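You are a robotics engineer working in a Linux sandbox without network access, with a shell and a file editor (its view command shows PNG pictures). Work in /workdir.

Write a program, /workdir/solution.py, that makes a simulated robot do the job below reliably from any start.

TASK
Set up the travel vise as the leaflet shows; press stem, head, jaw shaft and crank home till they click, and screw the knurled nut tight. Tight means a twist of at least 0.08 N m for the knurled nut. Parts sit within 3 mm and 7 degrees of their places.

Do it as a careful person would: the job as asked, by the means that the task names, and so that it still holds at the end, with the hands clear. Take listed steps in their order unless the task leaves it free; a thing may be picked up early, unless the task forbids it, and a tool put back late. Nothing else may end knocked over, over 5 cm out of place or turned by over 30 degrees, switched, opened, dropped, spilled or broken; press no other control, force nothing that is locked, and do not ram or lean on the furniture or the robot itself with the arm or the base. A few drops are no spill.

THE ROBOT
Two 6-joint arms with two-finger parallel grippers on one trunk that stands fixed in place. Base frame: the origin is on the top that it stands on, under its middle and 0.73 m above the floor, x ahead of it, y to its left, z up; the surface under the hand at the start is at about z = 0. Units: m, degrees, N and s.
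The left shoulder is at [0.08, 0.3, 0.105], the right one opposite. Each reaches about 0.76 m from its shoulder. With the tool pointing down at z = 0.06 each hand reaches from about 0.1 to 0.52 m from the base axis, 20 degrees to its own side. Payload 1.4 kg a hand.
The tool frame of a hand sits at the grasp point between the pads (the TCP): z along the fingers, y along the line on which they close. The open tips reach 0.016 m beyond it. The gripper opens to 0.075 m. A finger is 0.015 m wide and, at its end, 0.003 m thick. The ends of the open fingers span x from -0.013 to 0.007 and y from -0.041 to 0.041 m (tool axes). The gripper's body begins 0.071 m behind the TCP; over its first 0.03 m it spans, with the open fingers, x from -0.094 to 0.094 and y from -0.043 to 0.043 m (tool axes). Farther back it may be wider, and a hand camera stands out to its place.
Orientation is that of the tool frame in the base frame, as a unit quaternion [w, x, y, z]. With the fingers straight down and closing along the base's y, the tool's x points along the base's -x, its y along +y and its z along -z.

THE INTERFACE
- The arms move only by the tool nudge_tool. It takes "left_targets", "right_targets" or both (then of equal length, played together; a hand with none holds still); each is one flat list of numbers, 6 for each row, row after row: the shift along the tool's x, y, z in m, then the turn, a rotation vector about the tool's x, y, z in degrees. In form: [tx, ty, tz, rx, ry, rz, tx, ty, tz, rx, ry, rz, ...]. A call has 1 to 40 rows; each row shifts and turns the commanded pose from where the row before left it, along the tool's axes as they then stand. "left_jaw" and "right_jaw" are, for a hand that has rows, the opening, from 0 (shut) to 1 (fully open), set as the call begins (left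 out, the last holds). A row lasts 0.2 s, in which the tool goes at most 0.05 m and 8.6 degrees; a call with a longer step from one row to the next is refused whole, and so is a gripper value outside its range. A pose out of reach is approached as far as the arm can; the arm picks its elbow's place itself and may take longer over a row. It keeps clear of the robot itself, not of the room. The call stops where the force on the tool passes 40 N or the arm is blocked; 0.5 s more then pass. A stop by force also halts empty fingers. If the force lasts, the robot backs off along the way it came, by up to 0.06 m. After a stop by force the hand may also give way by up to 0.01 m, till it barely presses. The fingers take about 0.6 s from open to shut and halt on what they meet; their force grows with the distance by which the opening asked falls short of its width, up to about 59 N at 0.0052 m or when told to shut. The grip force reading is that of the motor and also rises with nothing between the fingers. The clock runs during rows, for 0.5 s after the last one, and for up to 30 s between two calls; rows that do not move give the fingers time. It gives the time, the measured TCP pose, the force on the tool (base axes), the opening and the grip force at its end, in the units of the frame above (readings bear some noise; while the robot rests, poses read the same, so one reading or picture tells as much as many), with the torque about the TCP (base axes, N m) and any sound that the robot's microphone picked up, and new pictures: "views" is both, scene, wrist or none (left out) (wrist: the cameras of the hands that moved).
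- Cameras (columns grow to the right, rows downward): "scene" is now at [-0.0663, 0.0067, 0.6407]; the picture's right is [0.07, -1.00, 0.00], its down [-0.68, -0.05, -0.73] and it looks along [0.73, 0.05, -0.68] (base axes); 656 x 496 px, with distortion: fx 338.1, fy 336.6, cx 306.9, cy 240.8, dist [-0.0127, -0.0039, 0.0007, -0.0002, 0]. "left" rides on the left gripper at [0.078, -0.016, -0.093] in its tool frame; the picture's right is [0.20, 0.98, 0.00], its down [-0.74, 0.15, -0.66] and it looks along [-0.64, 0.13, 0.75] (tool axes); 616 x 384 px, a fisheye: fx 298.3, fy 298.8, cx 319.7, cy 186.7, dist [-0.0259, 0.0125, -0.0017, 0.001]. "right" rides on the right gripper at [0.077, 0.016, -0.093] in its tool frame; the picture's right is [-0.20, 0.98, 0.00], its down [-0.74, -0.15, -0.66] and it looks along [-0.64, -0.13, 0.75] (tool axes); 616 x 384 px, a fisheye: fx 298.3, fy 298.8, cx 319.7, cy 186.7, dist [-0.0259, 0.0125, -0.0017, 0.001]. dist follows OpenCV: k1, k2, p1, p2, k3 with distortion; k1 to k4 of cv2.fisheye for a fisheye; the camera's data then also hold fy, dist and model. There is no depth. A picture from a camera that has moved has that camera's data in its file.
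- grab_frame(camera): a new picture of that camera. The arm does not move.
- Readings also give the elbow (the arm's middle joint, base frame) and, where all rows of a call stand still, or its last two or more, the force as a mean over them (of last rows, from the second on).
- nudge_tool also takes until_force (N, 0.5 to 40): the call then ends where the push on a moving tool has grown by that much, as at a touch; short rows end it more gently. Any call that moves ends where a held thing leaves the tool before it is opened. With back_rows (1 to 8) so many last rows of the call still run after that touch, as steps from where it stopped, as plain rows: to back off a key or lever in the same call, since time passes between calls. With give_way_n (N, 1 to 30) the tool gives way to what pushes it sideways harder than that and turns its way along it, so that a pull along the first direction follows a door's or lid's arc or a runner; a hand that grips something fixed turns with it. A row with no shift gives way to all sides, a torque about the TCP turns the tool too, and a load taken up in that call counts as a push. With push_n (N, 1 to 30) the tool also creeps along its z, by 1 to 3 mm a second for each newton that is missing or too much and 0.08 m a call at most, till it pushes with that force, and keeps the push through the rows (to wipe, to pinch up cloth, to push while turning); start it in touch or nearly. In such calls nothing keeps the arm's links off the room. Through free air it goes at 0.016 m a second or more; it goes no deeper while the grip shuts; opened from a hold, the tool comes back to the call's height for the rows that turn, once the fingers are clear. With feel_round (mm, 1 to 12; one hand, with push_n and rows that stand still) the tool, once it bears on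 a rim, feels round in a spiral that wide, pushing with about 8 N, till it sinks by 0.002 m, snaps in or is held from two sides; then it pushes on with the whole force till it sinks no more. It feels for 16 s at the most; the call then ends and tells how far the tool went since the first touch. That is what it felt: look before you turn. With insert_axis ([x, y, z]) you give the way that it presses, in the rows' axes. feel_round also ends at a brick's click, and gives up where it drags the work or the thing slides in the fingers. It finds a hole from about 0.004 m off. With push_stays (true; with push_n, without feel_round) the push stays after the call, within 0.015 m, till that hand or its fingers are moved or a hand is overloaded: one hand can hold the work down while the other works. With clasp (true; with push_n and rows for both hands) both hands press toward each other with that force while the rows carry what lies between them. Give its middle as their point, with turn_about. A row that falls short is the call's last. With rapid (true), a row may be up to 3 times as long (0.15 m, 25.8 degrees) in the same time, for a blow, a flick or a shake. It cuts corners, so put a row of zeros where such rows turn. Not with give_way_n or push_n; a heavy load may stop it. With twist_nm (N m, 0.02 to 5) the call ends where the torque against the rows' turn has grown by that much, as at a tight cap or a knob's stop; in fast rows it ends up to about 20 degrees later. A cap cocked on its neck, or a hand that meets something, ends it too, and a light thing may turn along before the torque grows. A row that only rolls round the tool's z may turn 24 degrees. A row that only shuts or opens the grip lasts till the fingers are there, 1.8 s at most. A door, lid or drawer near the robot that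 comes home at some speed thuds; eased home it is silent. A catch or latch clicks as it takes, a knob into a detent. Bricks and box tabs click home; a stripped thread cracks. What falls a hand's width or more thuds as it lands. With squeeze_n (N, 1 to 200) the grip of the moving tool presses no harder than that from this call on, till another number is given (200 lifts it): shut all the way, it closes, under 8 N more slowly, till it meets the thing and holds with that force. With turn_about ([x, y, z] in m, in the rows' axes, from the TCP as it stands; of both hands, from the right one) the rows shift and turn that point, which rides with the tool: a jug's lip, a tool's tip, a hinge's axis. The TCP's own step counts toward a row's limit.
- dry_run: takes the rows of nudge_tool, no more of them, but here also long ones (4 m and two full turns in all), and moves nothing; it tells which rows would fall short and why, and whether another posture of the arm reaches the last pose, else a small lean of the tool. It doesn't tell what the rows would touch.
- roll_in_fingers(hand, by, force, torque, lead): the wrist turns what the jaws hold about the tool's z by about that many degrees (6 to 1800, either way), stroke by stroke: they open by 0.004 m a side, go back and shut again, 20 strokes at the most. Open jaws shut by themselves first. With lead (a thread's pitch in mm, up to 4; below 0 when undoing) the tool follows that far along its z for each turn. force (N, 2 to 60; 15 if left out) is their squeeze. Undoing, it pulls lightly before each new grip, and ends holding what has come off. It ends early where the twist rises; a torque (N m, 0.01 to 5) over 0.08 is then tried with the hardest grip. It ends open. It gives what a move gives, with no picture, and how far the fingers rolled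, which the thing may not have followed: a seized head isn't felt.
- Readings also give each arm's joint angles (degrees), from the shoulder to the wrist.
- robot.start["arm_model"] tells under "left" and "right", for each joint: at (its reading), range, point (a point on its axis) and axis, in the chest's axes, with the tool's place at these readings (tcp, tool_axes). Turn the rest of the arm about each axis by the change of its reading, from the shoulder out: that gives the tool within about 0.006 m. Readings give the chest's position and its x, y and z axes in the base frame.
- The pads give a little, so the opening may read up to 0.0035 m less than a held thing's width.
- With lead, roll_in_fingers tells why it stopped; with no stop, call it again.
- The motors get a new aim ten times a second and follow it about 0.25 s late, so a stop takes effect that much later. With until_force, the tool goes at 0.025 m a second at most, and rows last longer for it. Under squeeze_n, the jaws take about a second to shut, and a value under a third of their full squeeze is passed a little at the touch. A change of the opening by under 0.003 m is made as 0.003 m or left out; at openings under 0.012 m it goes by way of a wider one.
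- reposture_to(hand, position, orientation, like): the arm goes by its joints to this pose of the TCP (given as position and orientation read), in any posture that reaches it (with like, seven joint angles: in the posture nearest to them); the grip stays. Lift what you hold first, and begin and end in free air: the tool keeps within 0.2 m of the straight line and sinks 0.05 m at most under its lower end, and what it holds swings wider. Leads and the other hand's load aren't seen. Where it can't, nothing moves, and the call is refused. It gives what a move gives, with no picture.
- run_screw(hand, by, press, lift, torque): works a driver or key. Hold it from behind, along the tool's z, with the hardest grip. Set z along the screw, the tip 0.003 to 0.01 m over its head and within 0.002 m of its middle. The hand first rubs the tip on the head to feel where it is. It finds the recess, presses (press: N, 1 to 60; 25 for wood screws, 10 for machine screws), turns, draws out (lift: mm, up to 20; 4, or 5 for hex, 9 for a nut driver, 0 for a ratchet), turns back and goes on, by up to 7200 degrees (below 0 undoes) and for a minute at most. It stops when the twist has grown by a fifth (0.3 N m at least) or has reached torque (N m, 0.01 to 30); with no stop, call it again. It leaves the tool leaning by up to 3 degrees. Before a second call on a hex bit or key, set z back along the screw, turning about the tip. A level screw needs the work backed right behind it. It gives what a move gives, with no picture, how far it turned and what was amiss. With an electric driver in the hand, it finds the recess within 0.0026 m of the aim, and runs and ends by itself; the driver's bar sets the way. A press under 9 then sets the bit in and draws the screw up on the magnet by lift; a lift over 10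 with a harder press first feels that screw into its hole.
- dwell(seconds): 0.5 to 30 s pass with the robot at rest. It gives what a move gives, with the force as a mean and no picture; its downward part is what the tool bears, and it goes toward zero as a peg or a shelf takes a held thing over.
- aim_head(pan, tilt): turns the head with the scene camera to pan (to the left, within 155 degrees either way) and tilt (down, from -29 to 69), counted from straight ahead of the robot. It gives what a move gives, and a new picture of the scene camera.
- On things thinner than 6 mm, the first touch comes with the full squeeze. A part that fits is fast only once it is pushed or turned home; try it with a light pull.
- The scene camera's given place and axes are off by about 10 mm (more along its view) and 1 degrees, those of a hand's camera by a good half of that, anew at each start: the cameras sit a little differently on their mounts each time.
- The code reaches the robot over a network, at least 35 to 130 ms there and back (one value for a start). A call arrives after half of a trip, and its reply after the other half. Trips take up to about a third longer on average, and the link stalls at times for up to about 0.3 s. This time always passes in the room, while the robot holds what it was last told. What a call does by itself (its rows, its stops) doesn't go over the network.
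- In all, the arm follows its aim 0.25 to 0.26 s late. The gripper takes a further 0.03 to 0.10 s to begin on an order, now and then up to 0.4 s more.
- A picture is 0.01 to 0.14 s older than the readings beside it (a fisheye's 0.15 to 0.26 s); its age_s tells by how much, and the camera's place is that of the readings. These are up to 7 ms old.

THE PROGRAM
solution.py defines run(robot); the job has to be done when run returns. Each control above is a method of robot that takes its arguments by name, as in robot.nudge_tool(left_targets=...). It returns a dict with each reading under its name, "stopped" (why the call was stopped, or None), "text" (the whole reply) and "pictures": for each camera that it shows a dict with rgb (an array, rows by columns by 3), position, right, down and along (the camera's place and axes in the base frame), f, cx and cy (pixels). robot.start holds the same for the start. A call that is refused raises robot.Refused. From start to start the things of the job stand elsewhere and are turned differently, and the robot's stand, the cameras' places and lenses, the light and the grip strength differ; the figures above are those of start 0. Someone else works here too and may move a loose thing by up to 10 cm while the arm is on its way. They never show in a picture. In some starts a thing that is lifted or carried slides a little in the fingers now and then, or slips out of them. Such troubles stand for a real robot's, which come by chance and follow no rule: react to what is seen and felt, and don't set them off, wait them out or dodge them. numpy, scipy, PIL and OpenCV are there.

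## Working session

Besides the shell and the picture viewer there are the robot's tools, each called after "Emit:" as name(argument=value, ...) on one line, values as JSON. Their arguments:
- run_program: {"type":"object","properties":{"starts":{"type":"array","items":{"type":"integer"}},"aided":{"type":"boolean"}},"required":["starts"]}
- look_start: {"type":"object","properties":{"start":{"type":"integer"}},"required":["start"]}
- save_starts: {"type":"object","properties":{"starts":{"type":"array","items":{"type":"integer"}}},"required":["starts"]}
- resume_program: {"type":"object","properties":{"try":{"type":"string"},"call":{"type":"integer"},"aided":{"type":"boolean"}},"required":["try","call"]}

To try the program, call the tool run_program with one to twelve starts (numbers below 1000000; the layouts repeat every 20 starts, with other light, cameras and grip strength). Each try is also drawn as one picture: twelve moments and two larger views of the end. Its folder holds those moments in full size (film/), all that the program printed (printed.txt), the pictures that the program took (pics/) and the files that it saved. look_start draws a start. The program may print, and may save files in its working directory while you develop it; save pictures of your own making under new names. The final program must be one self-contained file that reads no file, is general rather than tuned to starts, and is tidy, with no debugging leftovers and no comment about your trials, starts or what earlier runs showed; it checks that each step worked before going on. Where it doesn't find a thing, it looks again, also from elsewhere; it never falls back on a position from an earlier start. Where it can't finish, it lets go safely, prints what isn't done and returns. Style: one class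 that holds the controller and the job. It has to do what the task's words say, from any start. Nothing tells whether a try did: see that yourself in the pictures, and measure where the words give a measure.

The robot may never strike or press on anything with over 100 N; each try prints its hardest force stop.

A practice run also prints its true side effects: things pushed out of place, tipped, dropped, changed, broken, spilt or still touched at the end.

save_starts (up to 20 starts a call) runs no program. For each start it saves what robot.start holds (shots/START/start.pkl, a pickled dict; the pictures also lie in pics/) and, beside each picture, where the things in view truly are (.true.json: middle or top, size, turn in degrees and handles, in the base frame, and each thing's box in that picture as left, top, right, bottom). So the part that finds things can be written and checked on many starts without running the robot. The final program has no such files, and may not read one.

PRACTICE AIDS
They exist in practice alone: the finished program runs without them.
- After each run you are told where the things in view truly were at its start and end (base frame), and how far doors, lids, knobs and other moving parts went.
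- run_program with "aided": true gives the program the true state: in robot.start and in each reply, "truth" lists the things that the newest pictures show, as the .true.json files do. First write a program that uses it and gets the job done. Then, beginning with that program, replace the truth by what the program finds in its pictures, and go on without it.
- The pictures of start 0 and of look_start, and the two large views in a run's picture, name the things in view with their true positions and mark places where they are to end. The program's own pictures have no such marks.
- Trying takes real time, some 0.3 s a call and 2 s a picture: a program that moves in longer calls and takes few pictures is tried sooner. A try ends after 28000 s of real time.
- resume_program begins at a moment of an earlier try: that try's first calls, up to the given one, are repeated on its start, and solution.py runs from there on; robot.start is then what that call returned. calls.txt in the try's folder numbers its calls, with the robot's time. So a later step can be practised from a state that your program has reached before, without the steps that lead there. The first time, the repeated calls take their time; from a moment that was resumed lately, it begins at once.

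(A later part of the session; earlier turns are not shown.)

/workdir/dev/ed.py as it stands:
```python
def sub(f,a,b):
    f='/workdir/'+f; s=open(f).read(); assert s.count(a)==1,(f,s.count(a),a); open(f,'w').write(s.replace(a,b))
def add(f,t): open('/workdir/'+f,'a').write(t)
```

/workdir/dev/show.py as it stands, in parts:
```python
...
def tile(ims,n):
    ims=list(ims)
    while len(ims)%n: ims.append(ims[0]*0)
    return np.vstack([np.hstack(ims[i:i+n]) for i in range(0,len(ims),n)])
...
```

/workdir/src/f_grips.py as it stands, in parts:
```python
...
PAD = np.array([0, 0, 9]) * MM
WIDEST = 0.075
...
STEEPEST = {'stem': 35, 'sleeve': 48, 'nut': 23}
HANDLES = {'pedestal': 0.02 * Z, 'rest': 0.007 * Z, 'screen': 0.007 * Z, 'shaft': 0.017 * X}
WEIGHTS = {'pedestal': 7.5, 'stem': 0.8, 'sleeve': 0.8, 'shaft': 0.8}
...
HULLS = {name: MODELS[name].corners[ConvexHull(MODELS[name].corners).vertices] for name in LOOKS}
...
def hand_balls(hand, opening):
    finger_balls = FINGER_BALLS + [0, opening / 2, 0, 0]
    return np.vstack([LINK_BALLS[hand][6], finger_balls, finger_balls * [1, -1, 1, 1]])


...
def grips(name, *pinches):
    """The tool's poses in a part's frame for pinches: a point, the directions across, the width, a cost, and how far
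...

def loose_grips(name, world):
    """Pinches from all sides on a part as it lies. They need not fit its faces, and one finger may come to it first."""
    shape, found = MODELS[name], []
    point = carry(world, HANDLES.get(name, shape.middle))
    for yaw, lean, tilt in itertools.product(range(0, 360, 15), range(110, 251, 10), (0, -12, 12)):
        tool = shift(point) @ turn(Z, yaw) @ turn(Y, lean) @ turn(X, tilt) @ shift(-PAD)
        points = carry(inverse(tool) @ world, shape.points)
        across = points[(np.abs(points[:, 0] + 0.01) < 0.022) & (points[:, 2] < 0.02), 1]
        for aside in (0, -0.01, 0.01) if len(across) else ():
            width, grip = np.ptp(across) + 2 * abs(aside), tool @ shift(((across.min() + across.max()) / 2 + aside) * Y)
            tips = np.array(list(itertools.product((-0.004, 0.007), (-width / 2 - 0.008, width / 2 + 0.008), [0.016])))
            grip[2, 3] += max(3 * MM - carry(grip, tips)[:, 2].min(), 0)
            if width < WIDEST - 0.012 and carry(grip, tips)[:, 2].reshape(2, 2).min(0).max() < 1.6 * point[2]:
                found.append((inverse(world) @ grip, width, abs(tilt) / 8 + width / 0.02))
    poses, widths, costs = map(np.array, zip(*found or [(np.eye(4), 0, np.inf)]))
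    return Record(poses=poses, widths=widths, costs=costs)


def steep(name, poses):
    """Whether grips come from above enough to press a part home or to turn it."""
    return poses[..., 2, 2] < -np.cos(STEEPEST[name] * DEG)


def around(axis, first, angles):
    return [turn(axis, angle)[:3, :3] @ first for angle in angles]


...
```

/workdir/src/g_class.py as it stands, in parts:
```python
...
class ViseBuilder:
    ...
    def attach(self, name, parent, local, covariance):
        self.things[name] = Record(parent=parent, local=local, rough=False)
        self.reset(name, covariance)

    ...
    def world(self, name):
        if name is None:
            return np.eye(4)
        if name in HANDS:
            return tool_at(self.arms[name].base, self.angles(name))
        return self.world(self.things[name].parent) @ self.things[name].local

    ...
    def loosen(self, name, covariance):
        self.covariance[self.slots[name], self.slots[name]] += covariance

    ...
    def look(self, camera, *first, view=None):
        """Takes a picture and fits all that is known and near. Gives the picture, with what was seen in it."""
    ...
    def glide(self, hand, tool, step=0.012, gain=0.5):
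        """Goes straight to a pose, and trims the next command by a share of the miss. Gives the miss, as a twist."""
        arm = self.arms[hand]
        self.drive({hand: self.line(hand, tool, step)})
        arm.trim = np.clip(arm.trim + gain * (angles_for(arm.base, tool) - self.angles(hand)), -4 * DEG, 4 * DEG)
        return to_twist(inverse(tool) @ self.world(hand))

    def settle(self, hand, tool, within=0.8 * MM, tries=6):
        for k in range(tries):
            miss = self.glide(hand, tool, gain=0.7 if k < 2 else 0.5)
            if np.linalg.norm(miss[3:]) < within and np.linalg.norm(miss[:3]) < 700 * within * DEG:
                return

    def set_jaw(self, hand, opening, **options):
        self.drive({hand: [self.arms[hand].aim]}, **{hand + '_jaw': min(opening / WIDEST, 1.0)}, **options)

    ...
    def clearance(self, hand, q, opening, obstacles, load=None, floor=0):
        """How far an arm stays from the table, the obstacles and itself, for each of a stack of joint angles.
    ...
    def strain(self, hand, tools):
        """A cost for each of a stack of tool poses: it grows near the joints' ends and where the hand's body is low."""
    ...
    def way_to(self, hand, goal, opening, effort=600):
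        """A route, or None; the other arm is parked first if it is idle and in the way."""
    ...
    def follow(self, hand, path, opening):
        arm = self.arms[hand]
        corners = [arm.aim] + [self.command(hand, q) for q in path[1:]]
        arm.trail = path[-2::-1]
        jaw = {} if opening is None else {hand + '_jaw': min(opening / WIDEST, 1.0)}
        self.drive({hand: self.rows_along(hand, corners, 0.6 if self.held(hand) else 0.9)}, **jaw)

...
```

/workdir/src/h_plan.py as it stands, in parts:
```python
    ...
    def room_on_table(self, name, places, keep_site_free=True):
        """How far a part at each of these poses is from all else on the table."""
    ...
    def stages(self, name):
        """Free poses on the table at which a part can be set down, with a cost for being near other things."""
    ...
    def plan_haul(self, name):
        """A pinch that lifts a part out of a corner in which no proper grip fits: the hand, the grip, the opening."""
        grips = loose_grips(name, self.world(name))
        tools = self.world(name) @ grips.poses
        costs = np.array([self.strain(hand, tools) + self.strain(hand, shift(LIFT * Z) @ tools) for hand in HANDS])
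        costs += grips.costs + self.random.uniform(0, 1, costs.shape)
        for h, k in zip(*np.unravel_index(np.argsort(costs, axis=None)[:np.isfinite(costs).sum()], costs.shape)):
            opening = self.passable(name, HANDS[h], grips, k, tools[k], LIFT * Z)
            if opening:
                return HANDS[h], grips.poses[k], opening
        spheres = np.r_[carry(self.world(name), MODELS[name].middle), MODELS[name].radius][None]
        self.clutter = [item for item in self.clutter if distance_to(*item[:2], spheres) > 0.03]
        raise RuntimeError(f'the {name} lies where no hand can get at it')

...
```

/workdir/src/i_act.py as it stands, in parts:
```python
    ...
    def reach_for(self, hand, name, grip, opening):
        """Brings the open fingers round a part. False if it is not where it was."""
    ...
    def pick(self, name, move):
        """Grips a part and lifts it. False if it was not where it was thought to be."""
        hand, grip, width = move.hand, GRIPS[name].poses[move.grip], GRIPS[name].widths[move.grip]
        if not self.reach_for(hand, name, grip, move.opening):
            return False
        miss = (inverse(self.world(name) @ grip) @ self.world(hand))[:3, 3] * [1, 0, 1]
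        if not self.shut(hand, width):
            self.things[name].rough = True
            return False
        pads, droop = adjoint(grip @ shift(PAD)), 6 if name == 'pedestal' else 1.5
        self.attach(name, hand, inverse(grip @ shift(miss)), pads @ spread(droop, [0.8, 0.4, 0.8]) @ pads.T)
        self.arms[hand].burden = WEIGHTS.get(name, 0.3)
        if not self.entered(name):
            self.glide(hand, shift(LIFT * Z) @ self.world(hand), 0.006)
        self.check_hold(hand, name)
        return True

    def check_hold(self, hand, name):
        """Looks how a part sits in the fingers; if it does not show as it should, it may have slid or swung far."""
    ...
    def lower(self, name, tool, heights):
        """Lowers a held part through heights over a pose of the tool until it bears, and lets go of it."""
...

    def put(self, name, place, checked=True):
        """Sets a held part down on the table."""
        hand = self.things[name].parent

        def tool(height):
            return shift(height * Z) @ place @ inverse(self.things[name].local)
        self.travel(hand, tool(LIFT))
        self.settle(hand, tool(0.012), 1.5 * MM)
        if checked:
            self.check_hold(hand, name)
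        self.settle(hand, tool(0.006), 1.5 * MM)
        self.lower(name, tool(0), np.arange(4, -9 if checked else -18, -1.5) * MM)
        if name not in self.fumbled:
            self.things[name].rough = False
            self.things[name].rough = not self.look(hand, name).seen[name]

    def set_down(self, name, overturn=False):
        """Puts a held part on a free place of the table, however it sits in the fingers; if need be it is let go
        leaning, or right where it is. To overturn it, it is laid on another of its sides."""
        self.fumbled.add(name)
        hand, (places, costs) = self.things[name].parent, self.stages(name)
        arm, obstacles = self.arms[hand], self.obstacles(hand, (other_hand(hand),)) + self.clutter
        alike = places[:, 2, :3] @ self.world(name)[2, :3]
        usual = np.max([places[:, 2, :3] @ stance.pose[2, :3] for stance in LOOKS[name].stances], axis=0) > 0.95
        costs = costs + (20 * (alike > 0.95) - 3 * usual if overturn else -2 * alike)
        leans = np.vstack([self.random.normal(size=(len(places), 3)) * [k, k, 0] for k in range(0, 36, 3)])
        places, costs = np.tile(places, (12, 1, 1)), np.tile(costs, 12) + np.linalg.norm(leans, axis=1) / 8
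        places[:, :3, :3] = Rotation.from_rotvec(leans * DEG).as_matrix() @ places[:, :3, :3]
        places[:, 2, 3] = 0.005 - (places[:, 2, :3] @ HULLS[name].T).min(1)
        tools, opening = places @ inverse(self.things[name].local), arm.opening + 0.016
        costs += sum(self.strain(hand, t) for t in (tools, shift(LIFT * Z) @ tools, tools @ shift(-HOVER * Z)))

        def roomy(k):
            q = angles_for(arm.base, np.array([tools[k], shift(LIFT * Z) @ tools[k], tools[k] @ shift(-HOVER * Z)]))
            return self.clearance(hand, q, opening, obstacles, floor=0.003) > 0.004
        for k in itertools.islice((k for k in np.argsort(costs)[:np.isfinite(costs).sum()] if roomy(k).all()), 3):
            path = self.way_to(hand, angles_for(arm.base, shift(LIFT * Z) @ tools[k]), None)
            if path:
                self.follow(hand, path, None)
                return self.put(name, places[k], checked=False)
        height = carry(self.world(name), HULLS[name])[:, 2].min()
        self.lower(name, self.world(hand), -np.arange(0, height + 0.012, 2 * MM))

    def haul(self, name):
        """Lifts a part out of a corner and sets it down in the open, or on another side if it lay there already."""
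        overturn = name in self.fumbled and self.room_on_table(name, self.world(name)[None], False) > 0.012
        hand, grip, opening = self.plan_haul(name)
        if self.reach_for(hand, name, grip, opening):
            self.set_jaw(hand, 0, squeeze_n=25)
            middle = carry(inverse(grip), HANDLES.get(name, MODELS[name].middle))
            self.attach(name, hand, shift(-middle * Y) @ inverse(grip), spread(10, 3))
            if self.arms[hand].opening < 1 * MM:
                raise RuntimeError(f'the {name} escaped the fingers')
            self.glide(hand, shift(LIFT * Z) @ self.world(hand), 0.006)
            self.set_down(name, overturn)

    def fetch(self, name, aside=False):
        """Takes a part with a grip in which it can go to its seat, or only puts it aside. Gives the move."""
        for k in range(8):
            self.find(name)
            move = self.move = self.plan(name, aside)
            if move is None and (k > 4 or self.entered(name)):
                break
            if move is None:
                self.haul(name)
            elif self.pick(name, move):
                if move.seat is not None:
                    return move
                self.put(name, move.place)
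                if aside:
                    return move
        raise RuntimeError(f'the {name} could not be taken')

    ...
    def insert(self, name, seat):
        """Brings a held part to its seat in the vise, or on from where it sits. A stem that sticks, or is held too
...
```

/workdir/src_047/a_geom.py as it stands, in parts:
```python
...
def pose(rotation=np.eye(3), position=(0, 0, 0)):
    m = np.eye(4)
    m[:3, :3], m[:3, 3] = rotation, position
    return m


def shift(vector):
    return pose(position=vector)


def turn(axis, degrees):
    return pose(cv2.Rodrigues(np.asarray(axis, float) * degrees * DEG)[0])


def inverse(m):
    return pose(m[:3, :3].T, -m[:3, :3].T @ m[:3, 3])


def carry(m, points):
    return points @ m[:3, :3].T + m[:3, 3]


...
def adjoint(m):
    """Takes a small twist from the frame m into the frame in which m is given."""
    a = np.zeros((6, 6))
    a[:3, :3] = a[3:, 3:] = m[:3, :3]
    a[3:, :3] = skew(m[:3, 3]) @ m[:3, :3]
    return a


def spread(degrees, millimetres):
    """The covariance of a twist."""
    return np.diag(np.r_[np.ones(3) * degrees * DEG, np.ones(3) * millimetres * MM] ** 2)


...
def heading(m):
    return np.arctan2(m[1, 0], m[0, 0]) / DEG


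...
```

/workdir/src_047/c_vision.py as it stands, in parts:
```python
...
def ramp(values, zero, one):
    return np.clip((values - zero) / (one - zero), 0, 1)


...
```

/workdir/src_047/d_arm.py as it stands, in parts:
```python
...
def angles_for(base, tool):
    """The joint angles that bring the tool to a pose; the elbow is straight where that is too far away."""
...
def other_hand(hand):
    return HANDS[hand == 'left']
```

```bash
cd /workdir; cat dev/hooks.py dev/env.py dev/full.sh dev/drop.sh dev/sum.py dev/mk.py dev/t11.py dev/t24.py dev/t34.py
```

```text
"""dev wrappers: logging, overlays, checkpoints"""
exec(open("/workdir/dev/env.py").read())
import os
def fmt(t): return np.round(np.asarray(t)*np.r_[[57.3]*3,[1000]*3],1).tolist()
LOG=[None]
def log(*a):
    if LOG[0] is None: LOG[0]=open('log.txt','a')
    print(*a,file=LOG[0],flush=True)
class Spy:
    def __init__(s,r,n=0): s.r=r; s.n=n; s.start=r.start; s.Refused=r.Refused; s.truth=r.start.get('truth'); s.t=0
    def __getattr__(s,k):
        f=getattr(s.r,k)
        def g(**kw):
            rep=f(**kw)
            if k!='dry_run' or True: s.n+=1
            if rep.get('truth') and rep.get('pictures'): s.truth=rep['truth']
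            s.t=rep.get('t',s.t); s.last=rep
            extra=[l for l in rep['text'].split('\n') if any(w in l.lower() for w in('sound','click','thud','reach','stopp','slip','roll','crack','heard','left the'))]
            if extra or rep.get('stopped'): log('   #',s.n,k,rep.get('stopped'),' | '.join(extra)[:400])
            return rep
        return g
class Dev(ViseBuilder):
    npic=0
    def picture(s,c):
        v=super().picture(c); v.n=s.robot.n; s.dump(f'p{v.n:03d}',(c,s.robot.last['pictures'][c])); return v
    def absorb(s,name,eye,fit):
        s.fits=getattr(s,'fits',{}); tw=to_twist(inverse(s.world(name))@s.world(eye)@fit.place); s.fits[name]=f"{name[:4]} {quality(fit)*100:.0f}"; b=inverse(s.world(eye))@s.world(name)@shift(s.shape(name).middle if name not in HANDS else 0*X)
        super().absorb(name,eye,fit); g=gap(b,inverse(s.world(eye))@s.world(name)@shift(s.shape(name).middle if name not in HANDS else 0*X))
        if g[0]>.0005 or g[1]>.7: s.fits[name]+=f' d{g[0]*1000:.1f},{g[1]:.1f}'
    def snap(s,view,camera,tag=''):
        im=cv2.resize(gam(view.rgb[...,::-1],.8),None,fx=2,fy=2,interpolation=cv2.INTER_CUBIC); back=inverse(s.world(EYES[camera]))
        for n in s.bodies():
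            o=outline(view,s.shape(n),back@s.world(n),s.screens(camera,n)); st=getattr(view,'seen',{}).get(n)
            for p in o.pixels: cv2.circle(im,tuple(np.rint((p*2+.5)*16).astype(int)),10,{True:(0,255,0),False:(0,0,255),None:(255,0,255)}[st],-1,cv2.LINE_AA,4)
        if view.fisheye: im=im[::-1,::-1]
        cv2.imwrite(f'o{s.robot.n:03d}_{camera}{tag}.jpg',im)
    def look(s,camera,*a,**k):
        s.fits={}; t=time.time(); v=super().look(camera,*a,**k)
        log(' look',s.robot.n,camera[0],'; '.join(s.fits.values()),'MISS' if False in v.seen.values() else '',[n for n,x in v.seen.items() if x is False] or ''); s.snap(v,camera); return v
    def spot(s,view,camera,name,*a,**k):
        s.fits={}; t=time.time(); r=super().spot(view,camera,name,*a,**k)
        log(' spot',s.robot.n,camera,name,r,s.fits.get(name),s.versus(name),f'{time.time()-t:.1f}s')
        if name=='nut' or camera!='scene': s.snap(view,camera,'s')
        return r
    def versus(s,name):
        if name not in s.things: return ''
        W=s.world(name); c=carry(W,MODELS[name].middle)*1000; out=f'at {np.round(c,1).tolist()} yaw {heading(W):.1f}'
        for t in s.robot.truth or []:
            if t['name']==TRUE.get(name): out+=f" err {np.round(c-np.array(t['centre'])*1000,1).tolist()} tyaw {t['yaw']} tilt {t['tilt']}"
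        return out
    def route(s,hand,goal,*o):
        t=time.time(); p=super().route(hand,goal,*o)
        if p is None and o[-1] or time.time()-t>2: log(' route',hand,p and len(p),f'{time.time()-t:.1f}s')
        return p
    def report(s,name,seat,depth,tag=''):
        d=s.depth(name,seat); f=FITS[name]; a=s.offset(name,seat); a=a[np.abs(f.way)<.5]; r=to_twist(inverse(s.world(f.parent)@seat)@s.world(name))[:3]/DEG
        log(f'  {s.robot.n} {tag} at {d*1000:.1f} side {np.round(a*1000,1).tolist()} rot {np.round(r,1).tolist()}')
    trace=None
    def push(s,hand,tool,force,*a):
        super().push(hand,tool,force,*a)
        if s.trace: s.trace.append(f'{s.depth(*s.trace[0])*1000:.1f}'+(f'/{np.linalg.norm(force):.0f}N' if np.linalg.norm(force)>.4 else ''))
    def traced(s,f,name,seat,*a):
        s.trace=[(name,seat)]
        try: return f(name,seat,*a)
        finally:
            t=s.trace[1:]; s.trace=None; s.report(name,seat,0,f.__name__+' '+' '.join(t if len(t)<14 or f.__name__=='press' else t[:3]+['..']+t[-9:]))
    def feed(s,*a): return s.traced(super().feed,*a)
    def seek(s,*a): return s.traced(super().seek,*a)
    def press(s,*a): return s.traced(super().press,*a)
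    def plan(s,name,*a):
        t=time.time(); m=super().plan(name,*a)
        if m is None: log('PLAN',name,'NONE'); return m
        T=s.world(name)@GRIPS[name].poses[m.grip]
        log('PLAN',name,m.hand,'grip',m.grip,'seat',m.seat,f'cost {m.cost:.1f} open {m.opening*1000:.0f} q',np.round(angles_for(s.arms[m.hand].base,T)/DEG).tolist(),'->',np.round(angles_for(s.arms[m.hand].base,m.place@GRIPS[name].poses[m.grip])/DEG).tolist(),np.round(m.place[:3,3]*1000).tolist(),f'{time.time()-t:.1f}s'); return m
    def set_jaw(s,hand,o,**k):
        n=s.held(hand); super().set_jaw(hand,o,**k)
        if o==0 and not getattr(s,'quiet',0): log(' jaw',s.robot.n,hand,f'{o*1000:.0f} -> {s.arms[hand].opening*1000:.1f}',s.now[hand+'_grasp_force'])
    def settle(s,hand,tool,*a,**k):
        n=s.robot.n; super().settle(hand,tool,*a,**k); m=to_twist(inverse(tool)@s.world(hand))
        if np.linalg.norm(m[3:])>0.002: log(' settle',n,s.robot.n,fmt(m))
    def dump(s,tag,extra=None):
        d={k:v for k,v in s.__dict__.items() if k!='robot'}; d['now']={k:v for k,v in s.now.items() if k!='pictures'}; d['extra']=extra
        for a in s.arms.values(): a.lens=Record(**{k:getattr(a.lens,k) for k in('focal','centre','dist','fisheye','size')}) if s.robot.n>2 else a.lens
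        pickle.dump((s.robot.n,d),open(f'state_{tag}.pkl','wb'))
    def save(s,tag):
        s.dump(tag); log('== checkpoint',tag,'call',s.robot.n,'t',s.robot.t,'offs',[np.round(a.offset/DEG,1).tolist() for a in s.arms.values()])
    def swing(s,seat,angle,depth,force=0):
        T=super().swing(seat,angle,depth,force); a=s.arms[s.things['nut'].parent]; tw=to_twist(inverse(tool_at(a.base,a.q))@tool_at(a.base,a.aim))[:3]
        s.__dict__.setdefault('sw',[]).append((angle,T,-(tool_at(a.base,a.q)[:3,:3]@tw)[2]/DEG,s.depth('nut',seat)*1000)); return T
    def start_thread(s,seat):
        s.sw=[]; r=super().start_thread(seat); log('  thread',r,' '.join(f'{a}:{d:.1f}' for a,T,L,d in s.sw)); return r
    def screw(s,seat):
        s.sw=[]; s.quiet=True
        try: return super().screw(seat)
        finally:
            s.quiet=False; w=np.array(s.sw+[(0,0,0,0)]); pickle.dump(w,open('screw.pkl','wb')); w=w[:-1]; f=w[w[:,0]>w[:,0].min()] if len(w) else w
            if len(f): log(f'  screw {len(f)} steps range {w[:,0].min()}..{w[:,0].max()} T {np.median(f[:,1]):.3f}+-{f[:-7,1].std():.3f} first {np.round(f[:8,1]*100)} last {np.round(f[-9:,1]*100)} L {np.median(f[:,2]):.2f}+-{f[:-7,2].std():.2f} {np.round(f[-9:,2],1)}')
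    def leave(s,name,depth):
        r=super().leave(name,depth); s.report(name,FITS[name].seats[0],0,f'left {r}'); return r
    def insert(s,name,seat):
        s.save(name+'held'); return super().insert(name,seat)
    drops={}
    def follow(s,hand,path,opening):
        n=s.held(hand)
        if s.drops.get(n):
            f=s.drops[n].pop(0); k=min(int(f*(len(path)-1)),len(path)-2); t=f*(len(path)-1)-k
            super().follow(hand,path[:k+1]+[path[k]+t*(path[k+1]-path[k])],opening); log('TROUBLE forced drop',n,np.round(s.world(n)[:3,3]*1000))
            s.drive({hand:[s.arms[hand].aim,s.arms[hand].aim]},**{hand+'_jaw':1.0}); s.set_jaw(hand,0); raise RuntimeError('dropped')
        if n:
            z=max(tool_at(s.arms[hand].base,np.linspace(a,b,10))[:,2,3].max() for a,b in zip(path,path[1:]))
            if z>.2: log(' high',n,f'{z*1000:.0f}',len(path))
        super().follow(hand,path,opening)
    def attempt(s,action,*a,**k):
        def act(*a):
            try: return action(*a)
            except (RuntimeError,s.robot.Refused) as e:
                import traceback; log('TROUBLE',s.robot.n,e,' < '.join(f.name for f in traceback.extract_tb(e.__traceback__)[:0:-1])); s.save(f't{s.robot.n}'); raise
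        r=super().attempt(act,*a,**k); n=a[0] if a else action.__name__
        log('STEP',n,r,s.versus(n if a else 'pedestal'))
        if r: 
            s.done.append(n) if a else s.done.append('pedestal') if n=='set_pedestal' else 0
            s.save(n); s.done.pop() if a or n=='set_pedestal' else 0
        return r
    def recover(s):
        try: super().recover()
        except (RuntimeError,s.robot.Refused) as e:
            import traceback; log('TROUBLE in recover',s.robot.n,e,' < '.join(f.name for f in traceback.extract_tb(e.__traceback__)[:0:-1])); raise
    def go_on(s):
        for name in ('pedestal',*FITS):
            if name in s.done: continue
            if not (s.attempt(s.mount,name) if name in FITS else s.attempt(s.set_pedestal)): break
            s.done.append(name)
        s.attempt(s.clear_hands,tries=3)
def begin(robot,state=None):
    if state is None: return Dev(Spy(robot))
    n,d=pickle.load(open(state,'rb')); j=Dev.__new__(Dev); j.__dict__.update(d); j.robot=Spy(robot,n)
    for k,v in dict(helper=None,steady_aim=None,move=None,clicked=set(),penalties={n:np.zeros((2,len(g.poses))) for n,g in GRIPS.items()}).items(): j.__dict__.setdefault(k,v)
    if any(p.shape[1]!=len(GRIPS[n].poses) for n,p in j.penalties.items()): j.penalties={n:np.zeros((2,len(g.poses))) for n,g in GRIPS.items()}; j.move=None
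    for h,a in j.arms.items():
        a.__dict__.setdefault('trail',[])
        if not hasattr(a,'lens'): a.lens=view_of(pickle.load(open('/workdir/shots/0/start.pkl','rb'))['pictures'][h])
    return j

def replay(run,n):
    """offline: state and view at picture n"""
    f=glob.glob(f'/workdir/runs/{run}*/state_p{n:03d}.pkl')[0]; os.chdir('/workdir/v'); LOG[0]=sys.stdout
    j=begin(Record(start={},Refused=Exception),f); return j,j.extra[0],view_of(j.extra[1])
import os; os.environ["OMP_NUM_THREADS"]=os.environ["OPENBLAS_NUM_THREADS"]="1"
import sys,pickle,json,time,glob; sys.path.insert(0,'/workdir/dev')
from show import tile,gam
SRC=''.join(open(f).read() for f in sorted(glob.glob('/workdir/src/[a-y]_*.py')))
_f=f'/tmp/src_{__import__("zlib").crc32(SRC.encode())}.py'; open(_f,'w').write(SRC); exec(compile(SRC,_f,'exec'))
np.set_printoptions(precision=2,suppress=True,linewidth=170)
def overlay(view,items,zoom=4,pad=12,size=None,g=.75,others=()):
    S=[outline(view,s,p,others) for s,p in items]; px=np.vstack([s.pixels for s in S])
    if len(px)==0: return np.zeros((size[1],size[0],3),np.uint8) if size else None
    lo=px.min(0)-pad;hi=px.max(0)+pad
    if size: zoom=min(size[0]/(hi-lo)[0],size[1]/(hi-lo)[1],8); wh=np.array(size)
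    else: wh=((hi-lo)*zoom).astype(int)
    c=(lo+hi)/2; sg=-1 if view.fisheye else 1
    A=np.c_[np.eye(2)*zoom*sg,wh/2-c*zoom*sg]
    im=cv2.warpAffine(gam(view.rgb[...,::-1],g),A,tuple(int(x) for x in wh),flags=cv2.INTER_CUBIC)
    for s in S:
        for p,o in zip(s.pixels,s.outer): cv2.circle(im,tuple(np.rint((A@np.r_[p,1])*16).astype(int)),14,(0,255,0) if o else (255,0,255),-1,cv2.LINE_AA,4)
    return im
TRUE={'pedestal':'vise pedestal','stem':'square stem','sleeve':'brass sleeve','rest':'bobbin rest','screen':'sight screen','head':'vise head','shaft':'jaw shaft','crank':'rotary crank','nut':'knurled nut'}
def true_pose(n,t):
    R=turn(Z,t['yaw'])
    if n=='head': R=R@turn(X,90)
    if n=='shaft': R=R@turn(Z,180)
    if n=='crank': R=R@turn(Z,90)@turn(X,-90)@turn(X,-7.1)
    return shift(t['centre'])@R@shift(-MODELS[n].middle)
#!/bin/bash
cat > /workdir/solution.py <<'F'
import sys; sys.path.insert(0,'/workdir/dev')
from hooks import *
def run(robot):
    try: begin(robot).build()
    except Exception:
        import traceback; log(traceback.format_exc())
F
#!/bin/bash
# drop.sh "{start:{'part':[fraction,...]}}"
cat > /workdir/solution.py <<F
import sys; sys.path.insert(0,'/workdir/dev')
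from hooks import *
def run(robot):
    j=begin(robot); j.drops=$1.get(int(os.getcwd().split('start')[-1]),{})
    try: j.build()
    except Exception:
        import traceback; log(traceback.format_exc())
F
"""sum.py [N runs | run ids]: compact summary of the last runs"""
import sys,glob,re,os
runs=sorted(glob.glob('/workdir/runs/*')); a=sys.argv[1:] or ['1']
runs=runs[-int(a[0]):] if len(a[0])<3 else [r for r in runs if os.path.basename(r)[:3] in a]
for r in runs:
    out=[]; line=''; t0=0; n0=0
    for l in open(r+'/log.txt'):
        w=l.split()
        if not w: continue
        if w[0]=='PLAN': line+=' '+(w[2][0].upper()+('>' if w[6]=='None' else '') if w[2]!='NONE' else 'NONE')
        elif w[0]=='route' and w[2]=='None': line+='~'
        elif w[0]=='high': line+=' high'+w[2]
        elif 'seek' in w[:2]: line+=' seek'
        elif w[0]=='thread': line+=' thread'+w[1][0]
        elif w[0]=='screw': line+=' '+' '.join(w[:3])+' '+re.search(r'last \[(.*?)\]',l)[1].replace('.','').replace('  ',' ')[-20:]
        elif len(w)>1 and w[1]=='press': line+=' '+re.findall(r'\d+N',l)[-1]
        elif len(w)>1 and w[1]=='left' and w[0].isdigit(): line+=f' [{w[2][0]}{w[4]}]'
        elif w[0]=='spot' and w[4]=='False': line+='?'
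        elif w[0]=='#' and 'thud' in l: line+=' THUD'
        elif w[0]=='TROUBLE': line+='\n   !! '+l[8:].strip().replace('; the commanded pose is now the measured one','')[:170]+'\n   '
        elif w[0]=='STEP': step=w[1][:6]+('' if w[2]=='True' else ' FAILED')
        elif w[0]=='==' and w[2] in('overview','set_pedestal','stem','sleeve','rest','screen','head','shaft','crank','nut','clear_hands'):
            n=int(w[4]); out.append(f'{line.strip()} ={w[2][:6]}({n-n0})' if line else ''); line=''; n0=n
        elif 'Error' in l or 'File' in l: line+='\n'+l.rstrip()[:150]
    print(os.path.basename(r),'; '.join(o for o in out if o),line)
"""mk.py RUN TAG step step ... : writes a dev driver that resumes from a checkpoint"""
import sys,glob,pickle
sys.path.insert(0,'/workdir/dev')
run,tag,*steps=sys.argv[1:]
f=glob.glob(f'/workdir/runs/{run}*/state_{tag}.pkl')[0]
body=''.join(f'        {s}\n' for s in steps)
open('/workdir/solution.py','w').write(f'''import sys; sys.path.insert(0,'/workdir/dev')
from hooks import *
def run(robot):
    j=begin(robot,'{f}')
    def ins(name):
        m=j.move; j.move=None; ViseBuilder.insert(j,name,FITS[name].seats[m.seat]); j.leave(name,0); j.done.append(name); log(j.versus(name)); j.save(name)
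    try:
{body}    except Exception:
        import traceback; log(traceback.format_exc())
''')
from hooks import *
print(f.split('/state')[0].replace('/workdir/',''),'call',pickle.load(open(f,'rb'))[0])
from shots import *
class R: pass
def world_of(s):
    st,W=load(s); r=R(); r.start=st; j=ViseBuilder(r)
    for h in HANDS: j.arms[h].q=j.arms[h].aim=PARKED[h]
    for n in LOOKS: j.lay(n,W[n],1,1)
    T={t['name']:t for t in json.load(open(f'/workdir/shots/{s}/pics/000_scene.true.json'))['things']}
    c=W['cradle'][:3,3]
    for k in(0,1): j.attach(f'leaflet {k}',None,shift([c[0]+.243,c[1]+.56*k,0]),spread(1,1))
    return j
def haul(j,n):
    try: return f' {n}HAUL'+j.plan_haul(n)[0]
    except RuntimeError: return f' {n}!!'
if __name__=='__main__':
  for s in map(int,sys.argv[1:]):
    j=world_of(s); out=f'{s}:'
    def show(n,m,t): return f" {n[:3]}{m.hand[0].upper()}{'' if m.seat is not None else '>'}{m.cost:.1f}"+(f'({t:.0f}s)' if t>3 else '')
    for n in LOOKS:
        if n!='pedestal' and distance_to(WORK_ROOM,j.site,np.c_[carry(j.world(n),LOAD_BALLS[n][:,:3]),LOAD_BALLS[n][:,3]])<0:
            t=time.time()
            m=j.plan(n,True)
            if m: j.lay(n,m.place,1,1); out+=show(n,m,time.time()-t)
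            else: out+=haul(j,n)
    out+=' |'
    for n in ['pedestal',*FITS]:
        for k in range(4):
            t=time.time()
            m=j.plan(n)
            if m is None: out+=haul(j,n); break
            out+=show(n,m,time.time()-t)
            if m.seat is not None: break
            j.lay(n,m.place,1,1)
        if n=='pedestal': j.lay(n,j.site,1,1)
        else: j.attach(n,FITS[n].parent,FITS[n].seats[0],spread(1,1))
        j.done.append(n)
    print(out,flush=True)
from t11 import *
rng=np.random.default_rng(0)
for n in sys.argv[1:] or FITS:
  for si,stance in enumerate(LOOKS[n].stances+LOOKS[n].knocked):
    if stance.stand: continue
    out=f'{n} {si} up {np.round(stance.pose[2,:3],1)}:'
    for trial in range(5):
        j=world_of(0); j.lay('pedestal',j.site,1,1); j.done=['pedestal']
        for o in FITS:
            if o==n: break
            j.attach(o,FITS[o].parent,FITS[o].seats[0],spread(1,1)); j.done.append(o)
        for o in FITS:
            if o not in j.done and o!=n: j.things.pop(o)
        while True:
            P=shift([rng.uniform(.15,.48),rng.uniform(-.3,.3),0])@turn(Z,rng.uniform(0,360))@stance.pose
            if j.room_on_table(n,P[None],False)[0]>.01: break
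        j.lay(n,P,1,1); out+=' |'; j.fumbled.add(n)
        for k in range(5):
            t=time.time(); m=j.plan(n); out+=f'({time.time()-t:.0f}s)' if time.time()-t>6 else ''
            if m is None: out+=' !!'; break
            out+=f" {m.hand[0].upper()}{m.cost:.0f}"
            if m.seat is not None: break
            j.lay(n,m.place,1,1)
    print(out,flush=True)
from t11 import *
j=world_of(9); n='rest'; W=j.world(n); print(np.round(W[:3,3]*1000),heading(W), np.round(j.world('leaflet 0')[:3,3]*1000))
first=j.handling(n,W[None]); g=GRIPS[n]
for h,hand in enumerate(HANDS):
    for k in np.argsort(first.costs[0,h])[:6]:
        if first.costs[0,h,k]==np.inf: continue
        T=first.tool(0,k); q=angles_for(j.arms[hand].base,T); ob=j.obstacles(hand,(n,other_hand(hand)))
        print(hand,k,first.costs[0,h,k],np.round(q/DEG),j.passable(n,hand,g,k,T,LIFT*Z),j.clearance(hand,q[None],.04,[])*1000,[(i,round(j.clearance(hand,q[None],.04,[o],floor=1)[0]*1000)) for i,o in enumerate(ob) if j.clearance(hand,q[None],.04,[o],floor=1)[0]<.004],len(ob))
print([(b,np.round(j.world(b)[:3,3]*1000)) for b in j.bodies()])
```

```bash
cd /workdir; cp -r src src_050; cat > /tmp/e1.py <<'F'
import sys; sys.path.insert(0,'/workdir/dev')
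from ed import *
sub('src/f_grips.py',"""HANDLES = {'pedestal': 0.02 * Z, 'rest': 0.007 * Z, 'screen': 0.007 * Z, 'shaft': 0.017 * X}""",
"""HANDLES = {'pedestal': [(0, 0, 20)], 'rest': [(0, 0, 7), (45, 0, 2), (100, 0, 2)],
           'screen': [(0, 0, 7), (45, 22, 2), (92, 46, 50)], 'shaft': [(17, 0, 0), (-25, 0, 0), (48, 0, 0)],
           'stem': [(0, 0, 56), (0, 0, 20), (0, 0, 92)]}""")
s=open('src/f_grips.py').read()
a=s.index('def loose_grips'); b=s.index('def steep')
s=s[:a]+'''def loose_grips(name, world):
    """Pinches from all sides on a part as it lies. They need not fit its faces, and one finger may come to it first."""
    shape, found = MODELS[name], []
    handles = np.array(HANDLES.get(name, [shape.middle / MM])) * MM
    for k, yaw, lean, tilt in itertools.product(range(len(handles)), range(0, 360, 15), range(110, 251, 10), (0, -12, 12)):
        point = carry(world, handles[k])
        tool = shift(point) @ turn(Z, yaw + heading(world)) @ turn(Y, lean) @ turn(X, tilt) @ shift(-PAD)
        points = carry(inverse(tool) @ world, shape.points)
        across = points[(np.abs(points[:, 0] + 0.01) < 0.022) & (points[:, 2] < 0.02), 1]
        for aside in (0, -0.01, 0.01) if len(across) else ():
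            width, grip = np.ptp(across) + 2 * abs(aside), tool @ shift(((across.min() + across.max()) / 2 + aside) * Y)
            tips = np.array(list(itertools.product((-0.004, 0.007), (-width / 2 - 0.008, width / 2 + 0.008), [0.016])))
            grip[2, 3] += max(min(3 * MM, 0.6 * point[2]) - carry(grip, tips)[:, 2].min(), 0)
            if width < WIDEST - 0.012 and carry(grip, tips)[:, 2].reshape(2, 2).min(0).max() < 1.6 * point[2]:
                found.append((inverse(world) @ grip, width, abs(tilt) / 8 + width / 0.02 + (k > 0), handles[k]))
    poses, widths, costs, handles = map(np.array, zip(*found or [(np.eye(4), 0, np.inf, 0 * X)]))
    return Record(poses=poses, widths=widths, costs=costs, handles=handles)


def overturned(name, ups):
    """By how many degrees a part with these of its directions up is turned from the ways in which it is laid out."""
    usual = np.array([stance.pose[2, :3] for stance in LOOKS[name].stances])
    return np.arccos(np.clip(ups @ usual.T, -1, 1)).min(-1) / DEG


'''+s[b:]
open('src/f_grips.py','w').write(s)
sub('src/h_plan.py','''        """A pinch that lifts a part out of a corner in which no proper grip fits: the hand, the grip, the opening."""''',
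'''        """A pinch that lifts a part where no proper grip fits, best one in which it can be laid down as it was laid
        out: the hand, the grip, the opening, and the point that the fingers close on."""''')
sub('src/h_plan.py',"""        costs += grips.costs + self.random.uniform(0, 1, costs.shape)
""","""        costs += grips.costs + 4 * ramp(overturned(name, -grips.poses[:, :3, 2]), 55, 135)
        costs += self.random.uniform(0, 1, costs.shape)
""")
sub('src/h_plan.py',"return HANDS[h], grips.poses[k], opening","return HANDS[h], grips.poses[k], opening, grips.handles[k]")
s=open('src/i_act.py').read()
a=s.index('    def set_down'); b=s.index('    def fetch')
s=s[:a]+'''    def set_down(self, name, overturn=False):
        """Puts a held part on a free place of the table, however it sits in the fingers; if need be it is let go
        leaning, a little above the table, or right where it is. To overturn it, it is laid on another of its sides."""
        self.fumbled.add(name)
        hand, (places, costs) = self.things[name].parent, self.stages(name)
        arm, obstacles = self.arms[hand], self.obstacles(hand, (other_hand(hand),)) + self.clutter
        alike, unusual = places[:, 2, :3] @ self.world(name)[2, :3], overturned(name, places[:, 2, :3])
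        costs = costs + np.sqrt(unusual) / 2 + (20 * (alike > 0.95) * (unusual > 5) if overturn else -2 * alike)
        leans = np.vstack([self.random.normal(size=(len(places), 3)) * [k, k, 0] for k in range(0, 36, 3)])
        drops = np.maximum(self.random.uniform(-0.03, 0.025, len(leans)), 0)
        places, costs = np.tile(places, (12, 1, 1)), np.tile(costs, 12) + np.linalg.norm(leans, axis=1) / 8 + drops / 0.01
        places[:, :3, :3] = Rotation.from_rotvec(leans * DEG).as_matrix() @ places[:, :3, :3]
        places[:, 2, 3] = 0.005 + drops - (places[:, 2, :3] @ HULLS[name].T).min(1)
        tools, opening = places @ inverse(self.things[name].local), arm.opening + 0.016
        costs += sum(self.strain(hand, t) for t in (tools, shift(LIFT * Z) @ tools, tools @ shift(-HOVER * Z)))

        def roomy(k):
            q = angles_for(arm.base, np.array([tools[k], shift(LIFT * Z) @ tools[k], tools[k] @ shift(-HOVER * Z)]))
            return self.clearance(hand, q, opening, obstacles, floor=0.003) > 0.004
        for k in itertools.islice((k for k in np.argsort(costs)[:np.isfinite(costs).sum()] if roomy(k).all()), 3):
            path = self.way_to(hand, angles_for(arm.base, shift(LIFT * Z) @ tools[k]), None)
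            if path:
                self.follow(hand, path, None)
                self.settle(hand, shift(0.006 * Z) @ tools[k], 1.5 * MM)
                break
        spheres = hand_balls(hand, opening)
        room = min(carry(self.world(name), HULLS[name])[:, 2].min() + 0.012,
                   (carry(self.world(hand), spheres[:, :3])[:, 2] - spheres[:, 3]).min() + 2 * MM)
        self.lower(name, self.world(hand), -np.arange(0, room, 2 * MM))

    def haul(self, name):
        """Lifts a part out of a corner and sets it down in the open, or on another side if it lay there already."""
        overturn = self.room_on_table(name, self.world(name)[None], False)[0] > 0.012
        hand, grip, opening, handle = self.plan_haul(name)
        if self.reach_for(hand, name, grip, opening):
            self.set_jaw(hand, 0, squeeze_n=40)
            self.attach(name, hand, shift(-carry(inverse(grip), handle) * Y) @ inverse(grip), np.zeros((6, 6)))
            self.loosen(name, adjoint(shift(handle)) @ spread(10, 3) @ adjoint(shift(handle)).T)
            self.arms[hand].burden = WEIGHTS.get(name, 0.3)
            if self.arms[hand].opening < 1 * MM:
                raise RuntimeError(f'the {name} escaped the fingers')
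            self.glide(hand, shift(LIFT * Z) @ self.world(hand), 0.006)
            self.look(hand, name)
            self.set_down(name, overturn)

'''+s[b:]
open('src/i_act.py','w').write(s)
sub('src/i_act.py','''    def put(self, name, place, checked=True):''','''    def put(self, name, place):''')
sub('src/i_act.py','''        if checked:
            self.check_hold(hand, name)
        self.settle(hand, tool(0.006), 1.5 * MM)
        self.lower(name, tool(0), np.arange(4, -9 if checked else -18, -1.5) * MM)''','''        self.check_hold(hand, name)
        self.settle(hand, tool(0.006), 1.5 * MM)
        self.lower(name, tool(0), np.arange(4, -9, -1.5) * MM)''')
F
python /tmp/e1.py; cd dev; time python t11.py 9 12 15 19; grep -h "jaw.*-> [0-4]\.[0-9] " ../runs/0[2-4]*/log.txt | head
```

```text
9: restHAULright | pedL0.0 steL0.0 sleR0.0 restHAULright scrR0.3 heaL>7.3 heaL0.0 shaR0.2 craL>9.3 craL0.2 nutR1.3
12: heaL>10.8 craR>9.9 | pedR1.4 steR0.0 sleR0.0 resR0.0 scrR0.0 heaL>7.3 heaL0.0 shaR0.2 craL0.2 nutHAULleft
15: nutR>4.3 | pedR0.0 steL0.0 sleL0.0 resR2.1 scrR0.0 headHAULleft shaR0.2 craL>9.3 craL0.2 nutR1.3
19: resR>3.2 | pedL0.0 steL0.0 sleL0.0 resL0.0 scrR2.0 headHAULleft shaR0.2 craL>10.3 craL0.2 nutR1.3
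 jaw 877 left 0 -> 0.0 0.0
 jaw 87 left 0 -> 0.0 42.8
 jaw 522 left 0 -> 0.0 41.5
 jaw 264 left 0 -> 0.0 33.1
 jaw 19 left 0 -> 0.0 38.5
 jaw 214 left 0 -> 0.0 41.8
 jaw 655 left 0 -> 0.0 35.8
 jaw 60 left 0 -> 0.0 38.4
 jaw 377 right 0 -> 0.0 44.1
 jaw 15 left 0 -> 3.1 53.7
real	0m12.294s
user	0m12.048s
sys	0m0.160s
```

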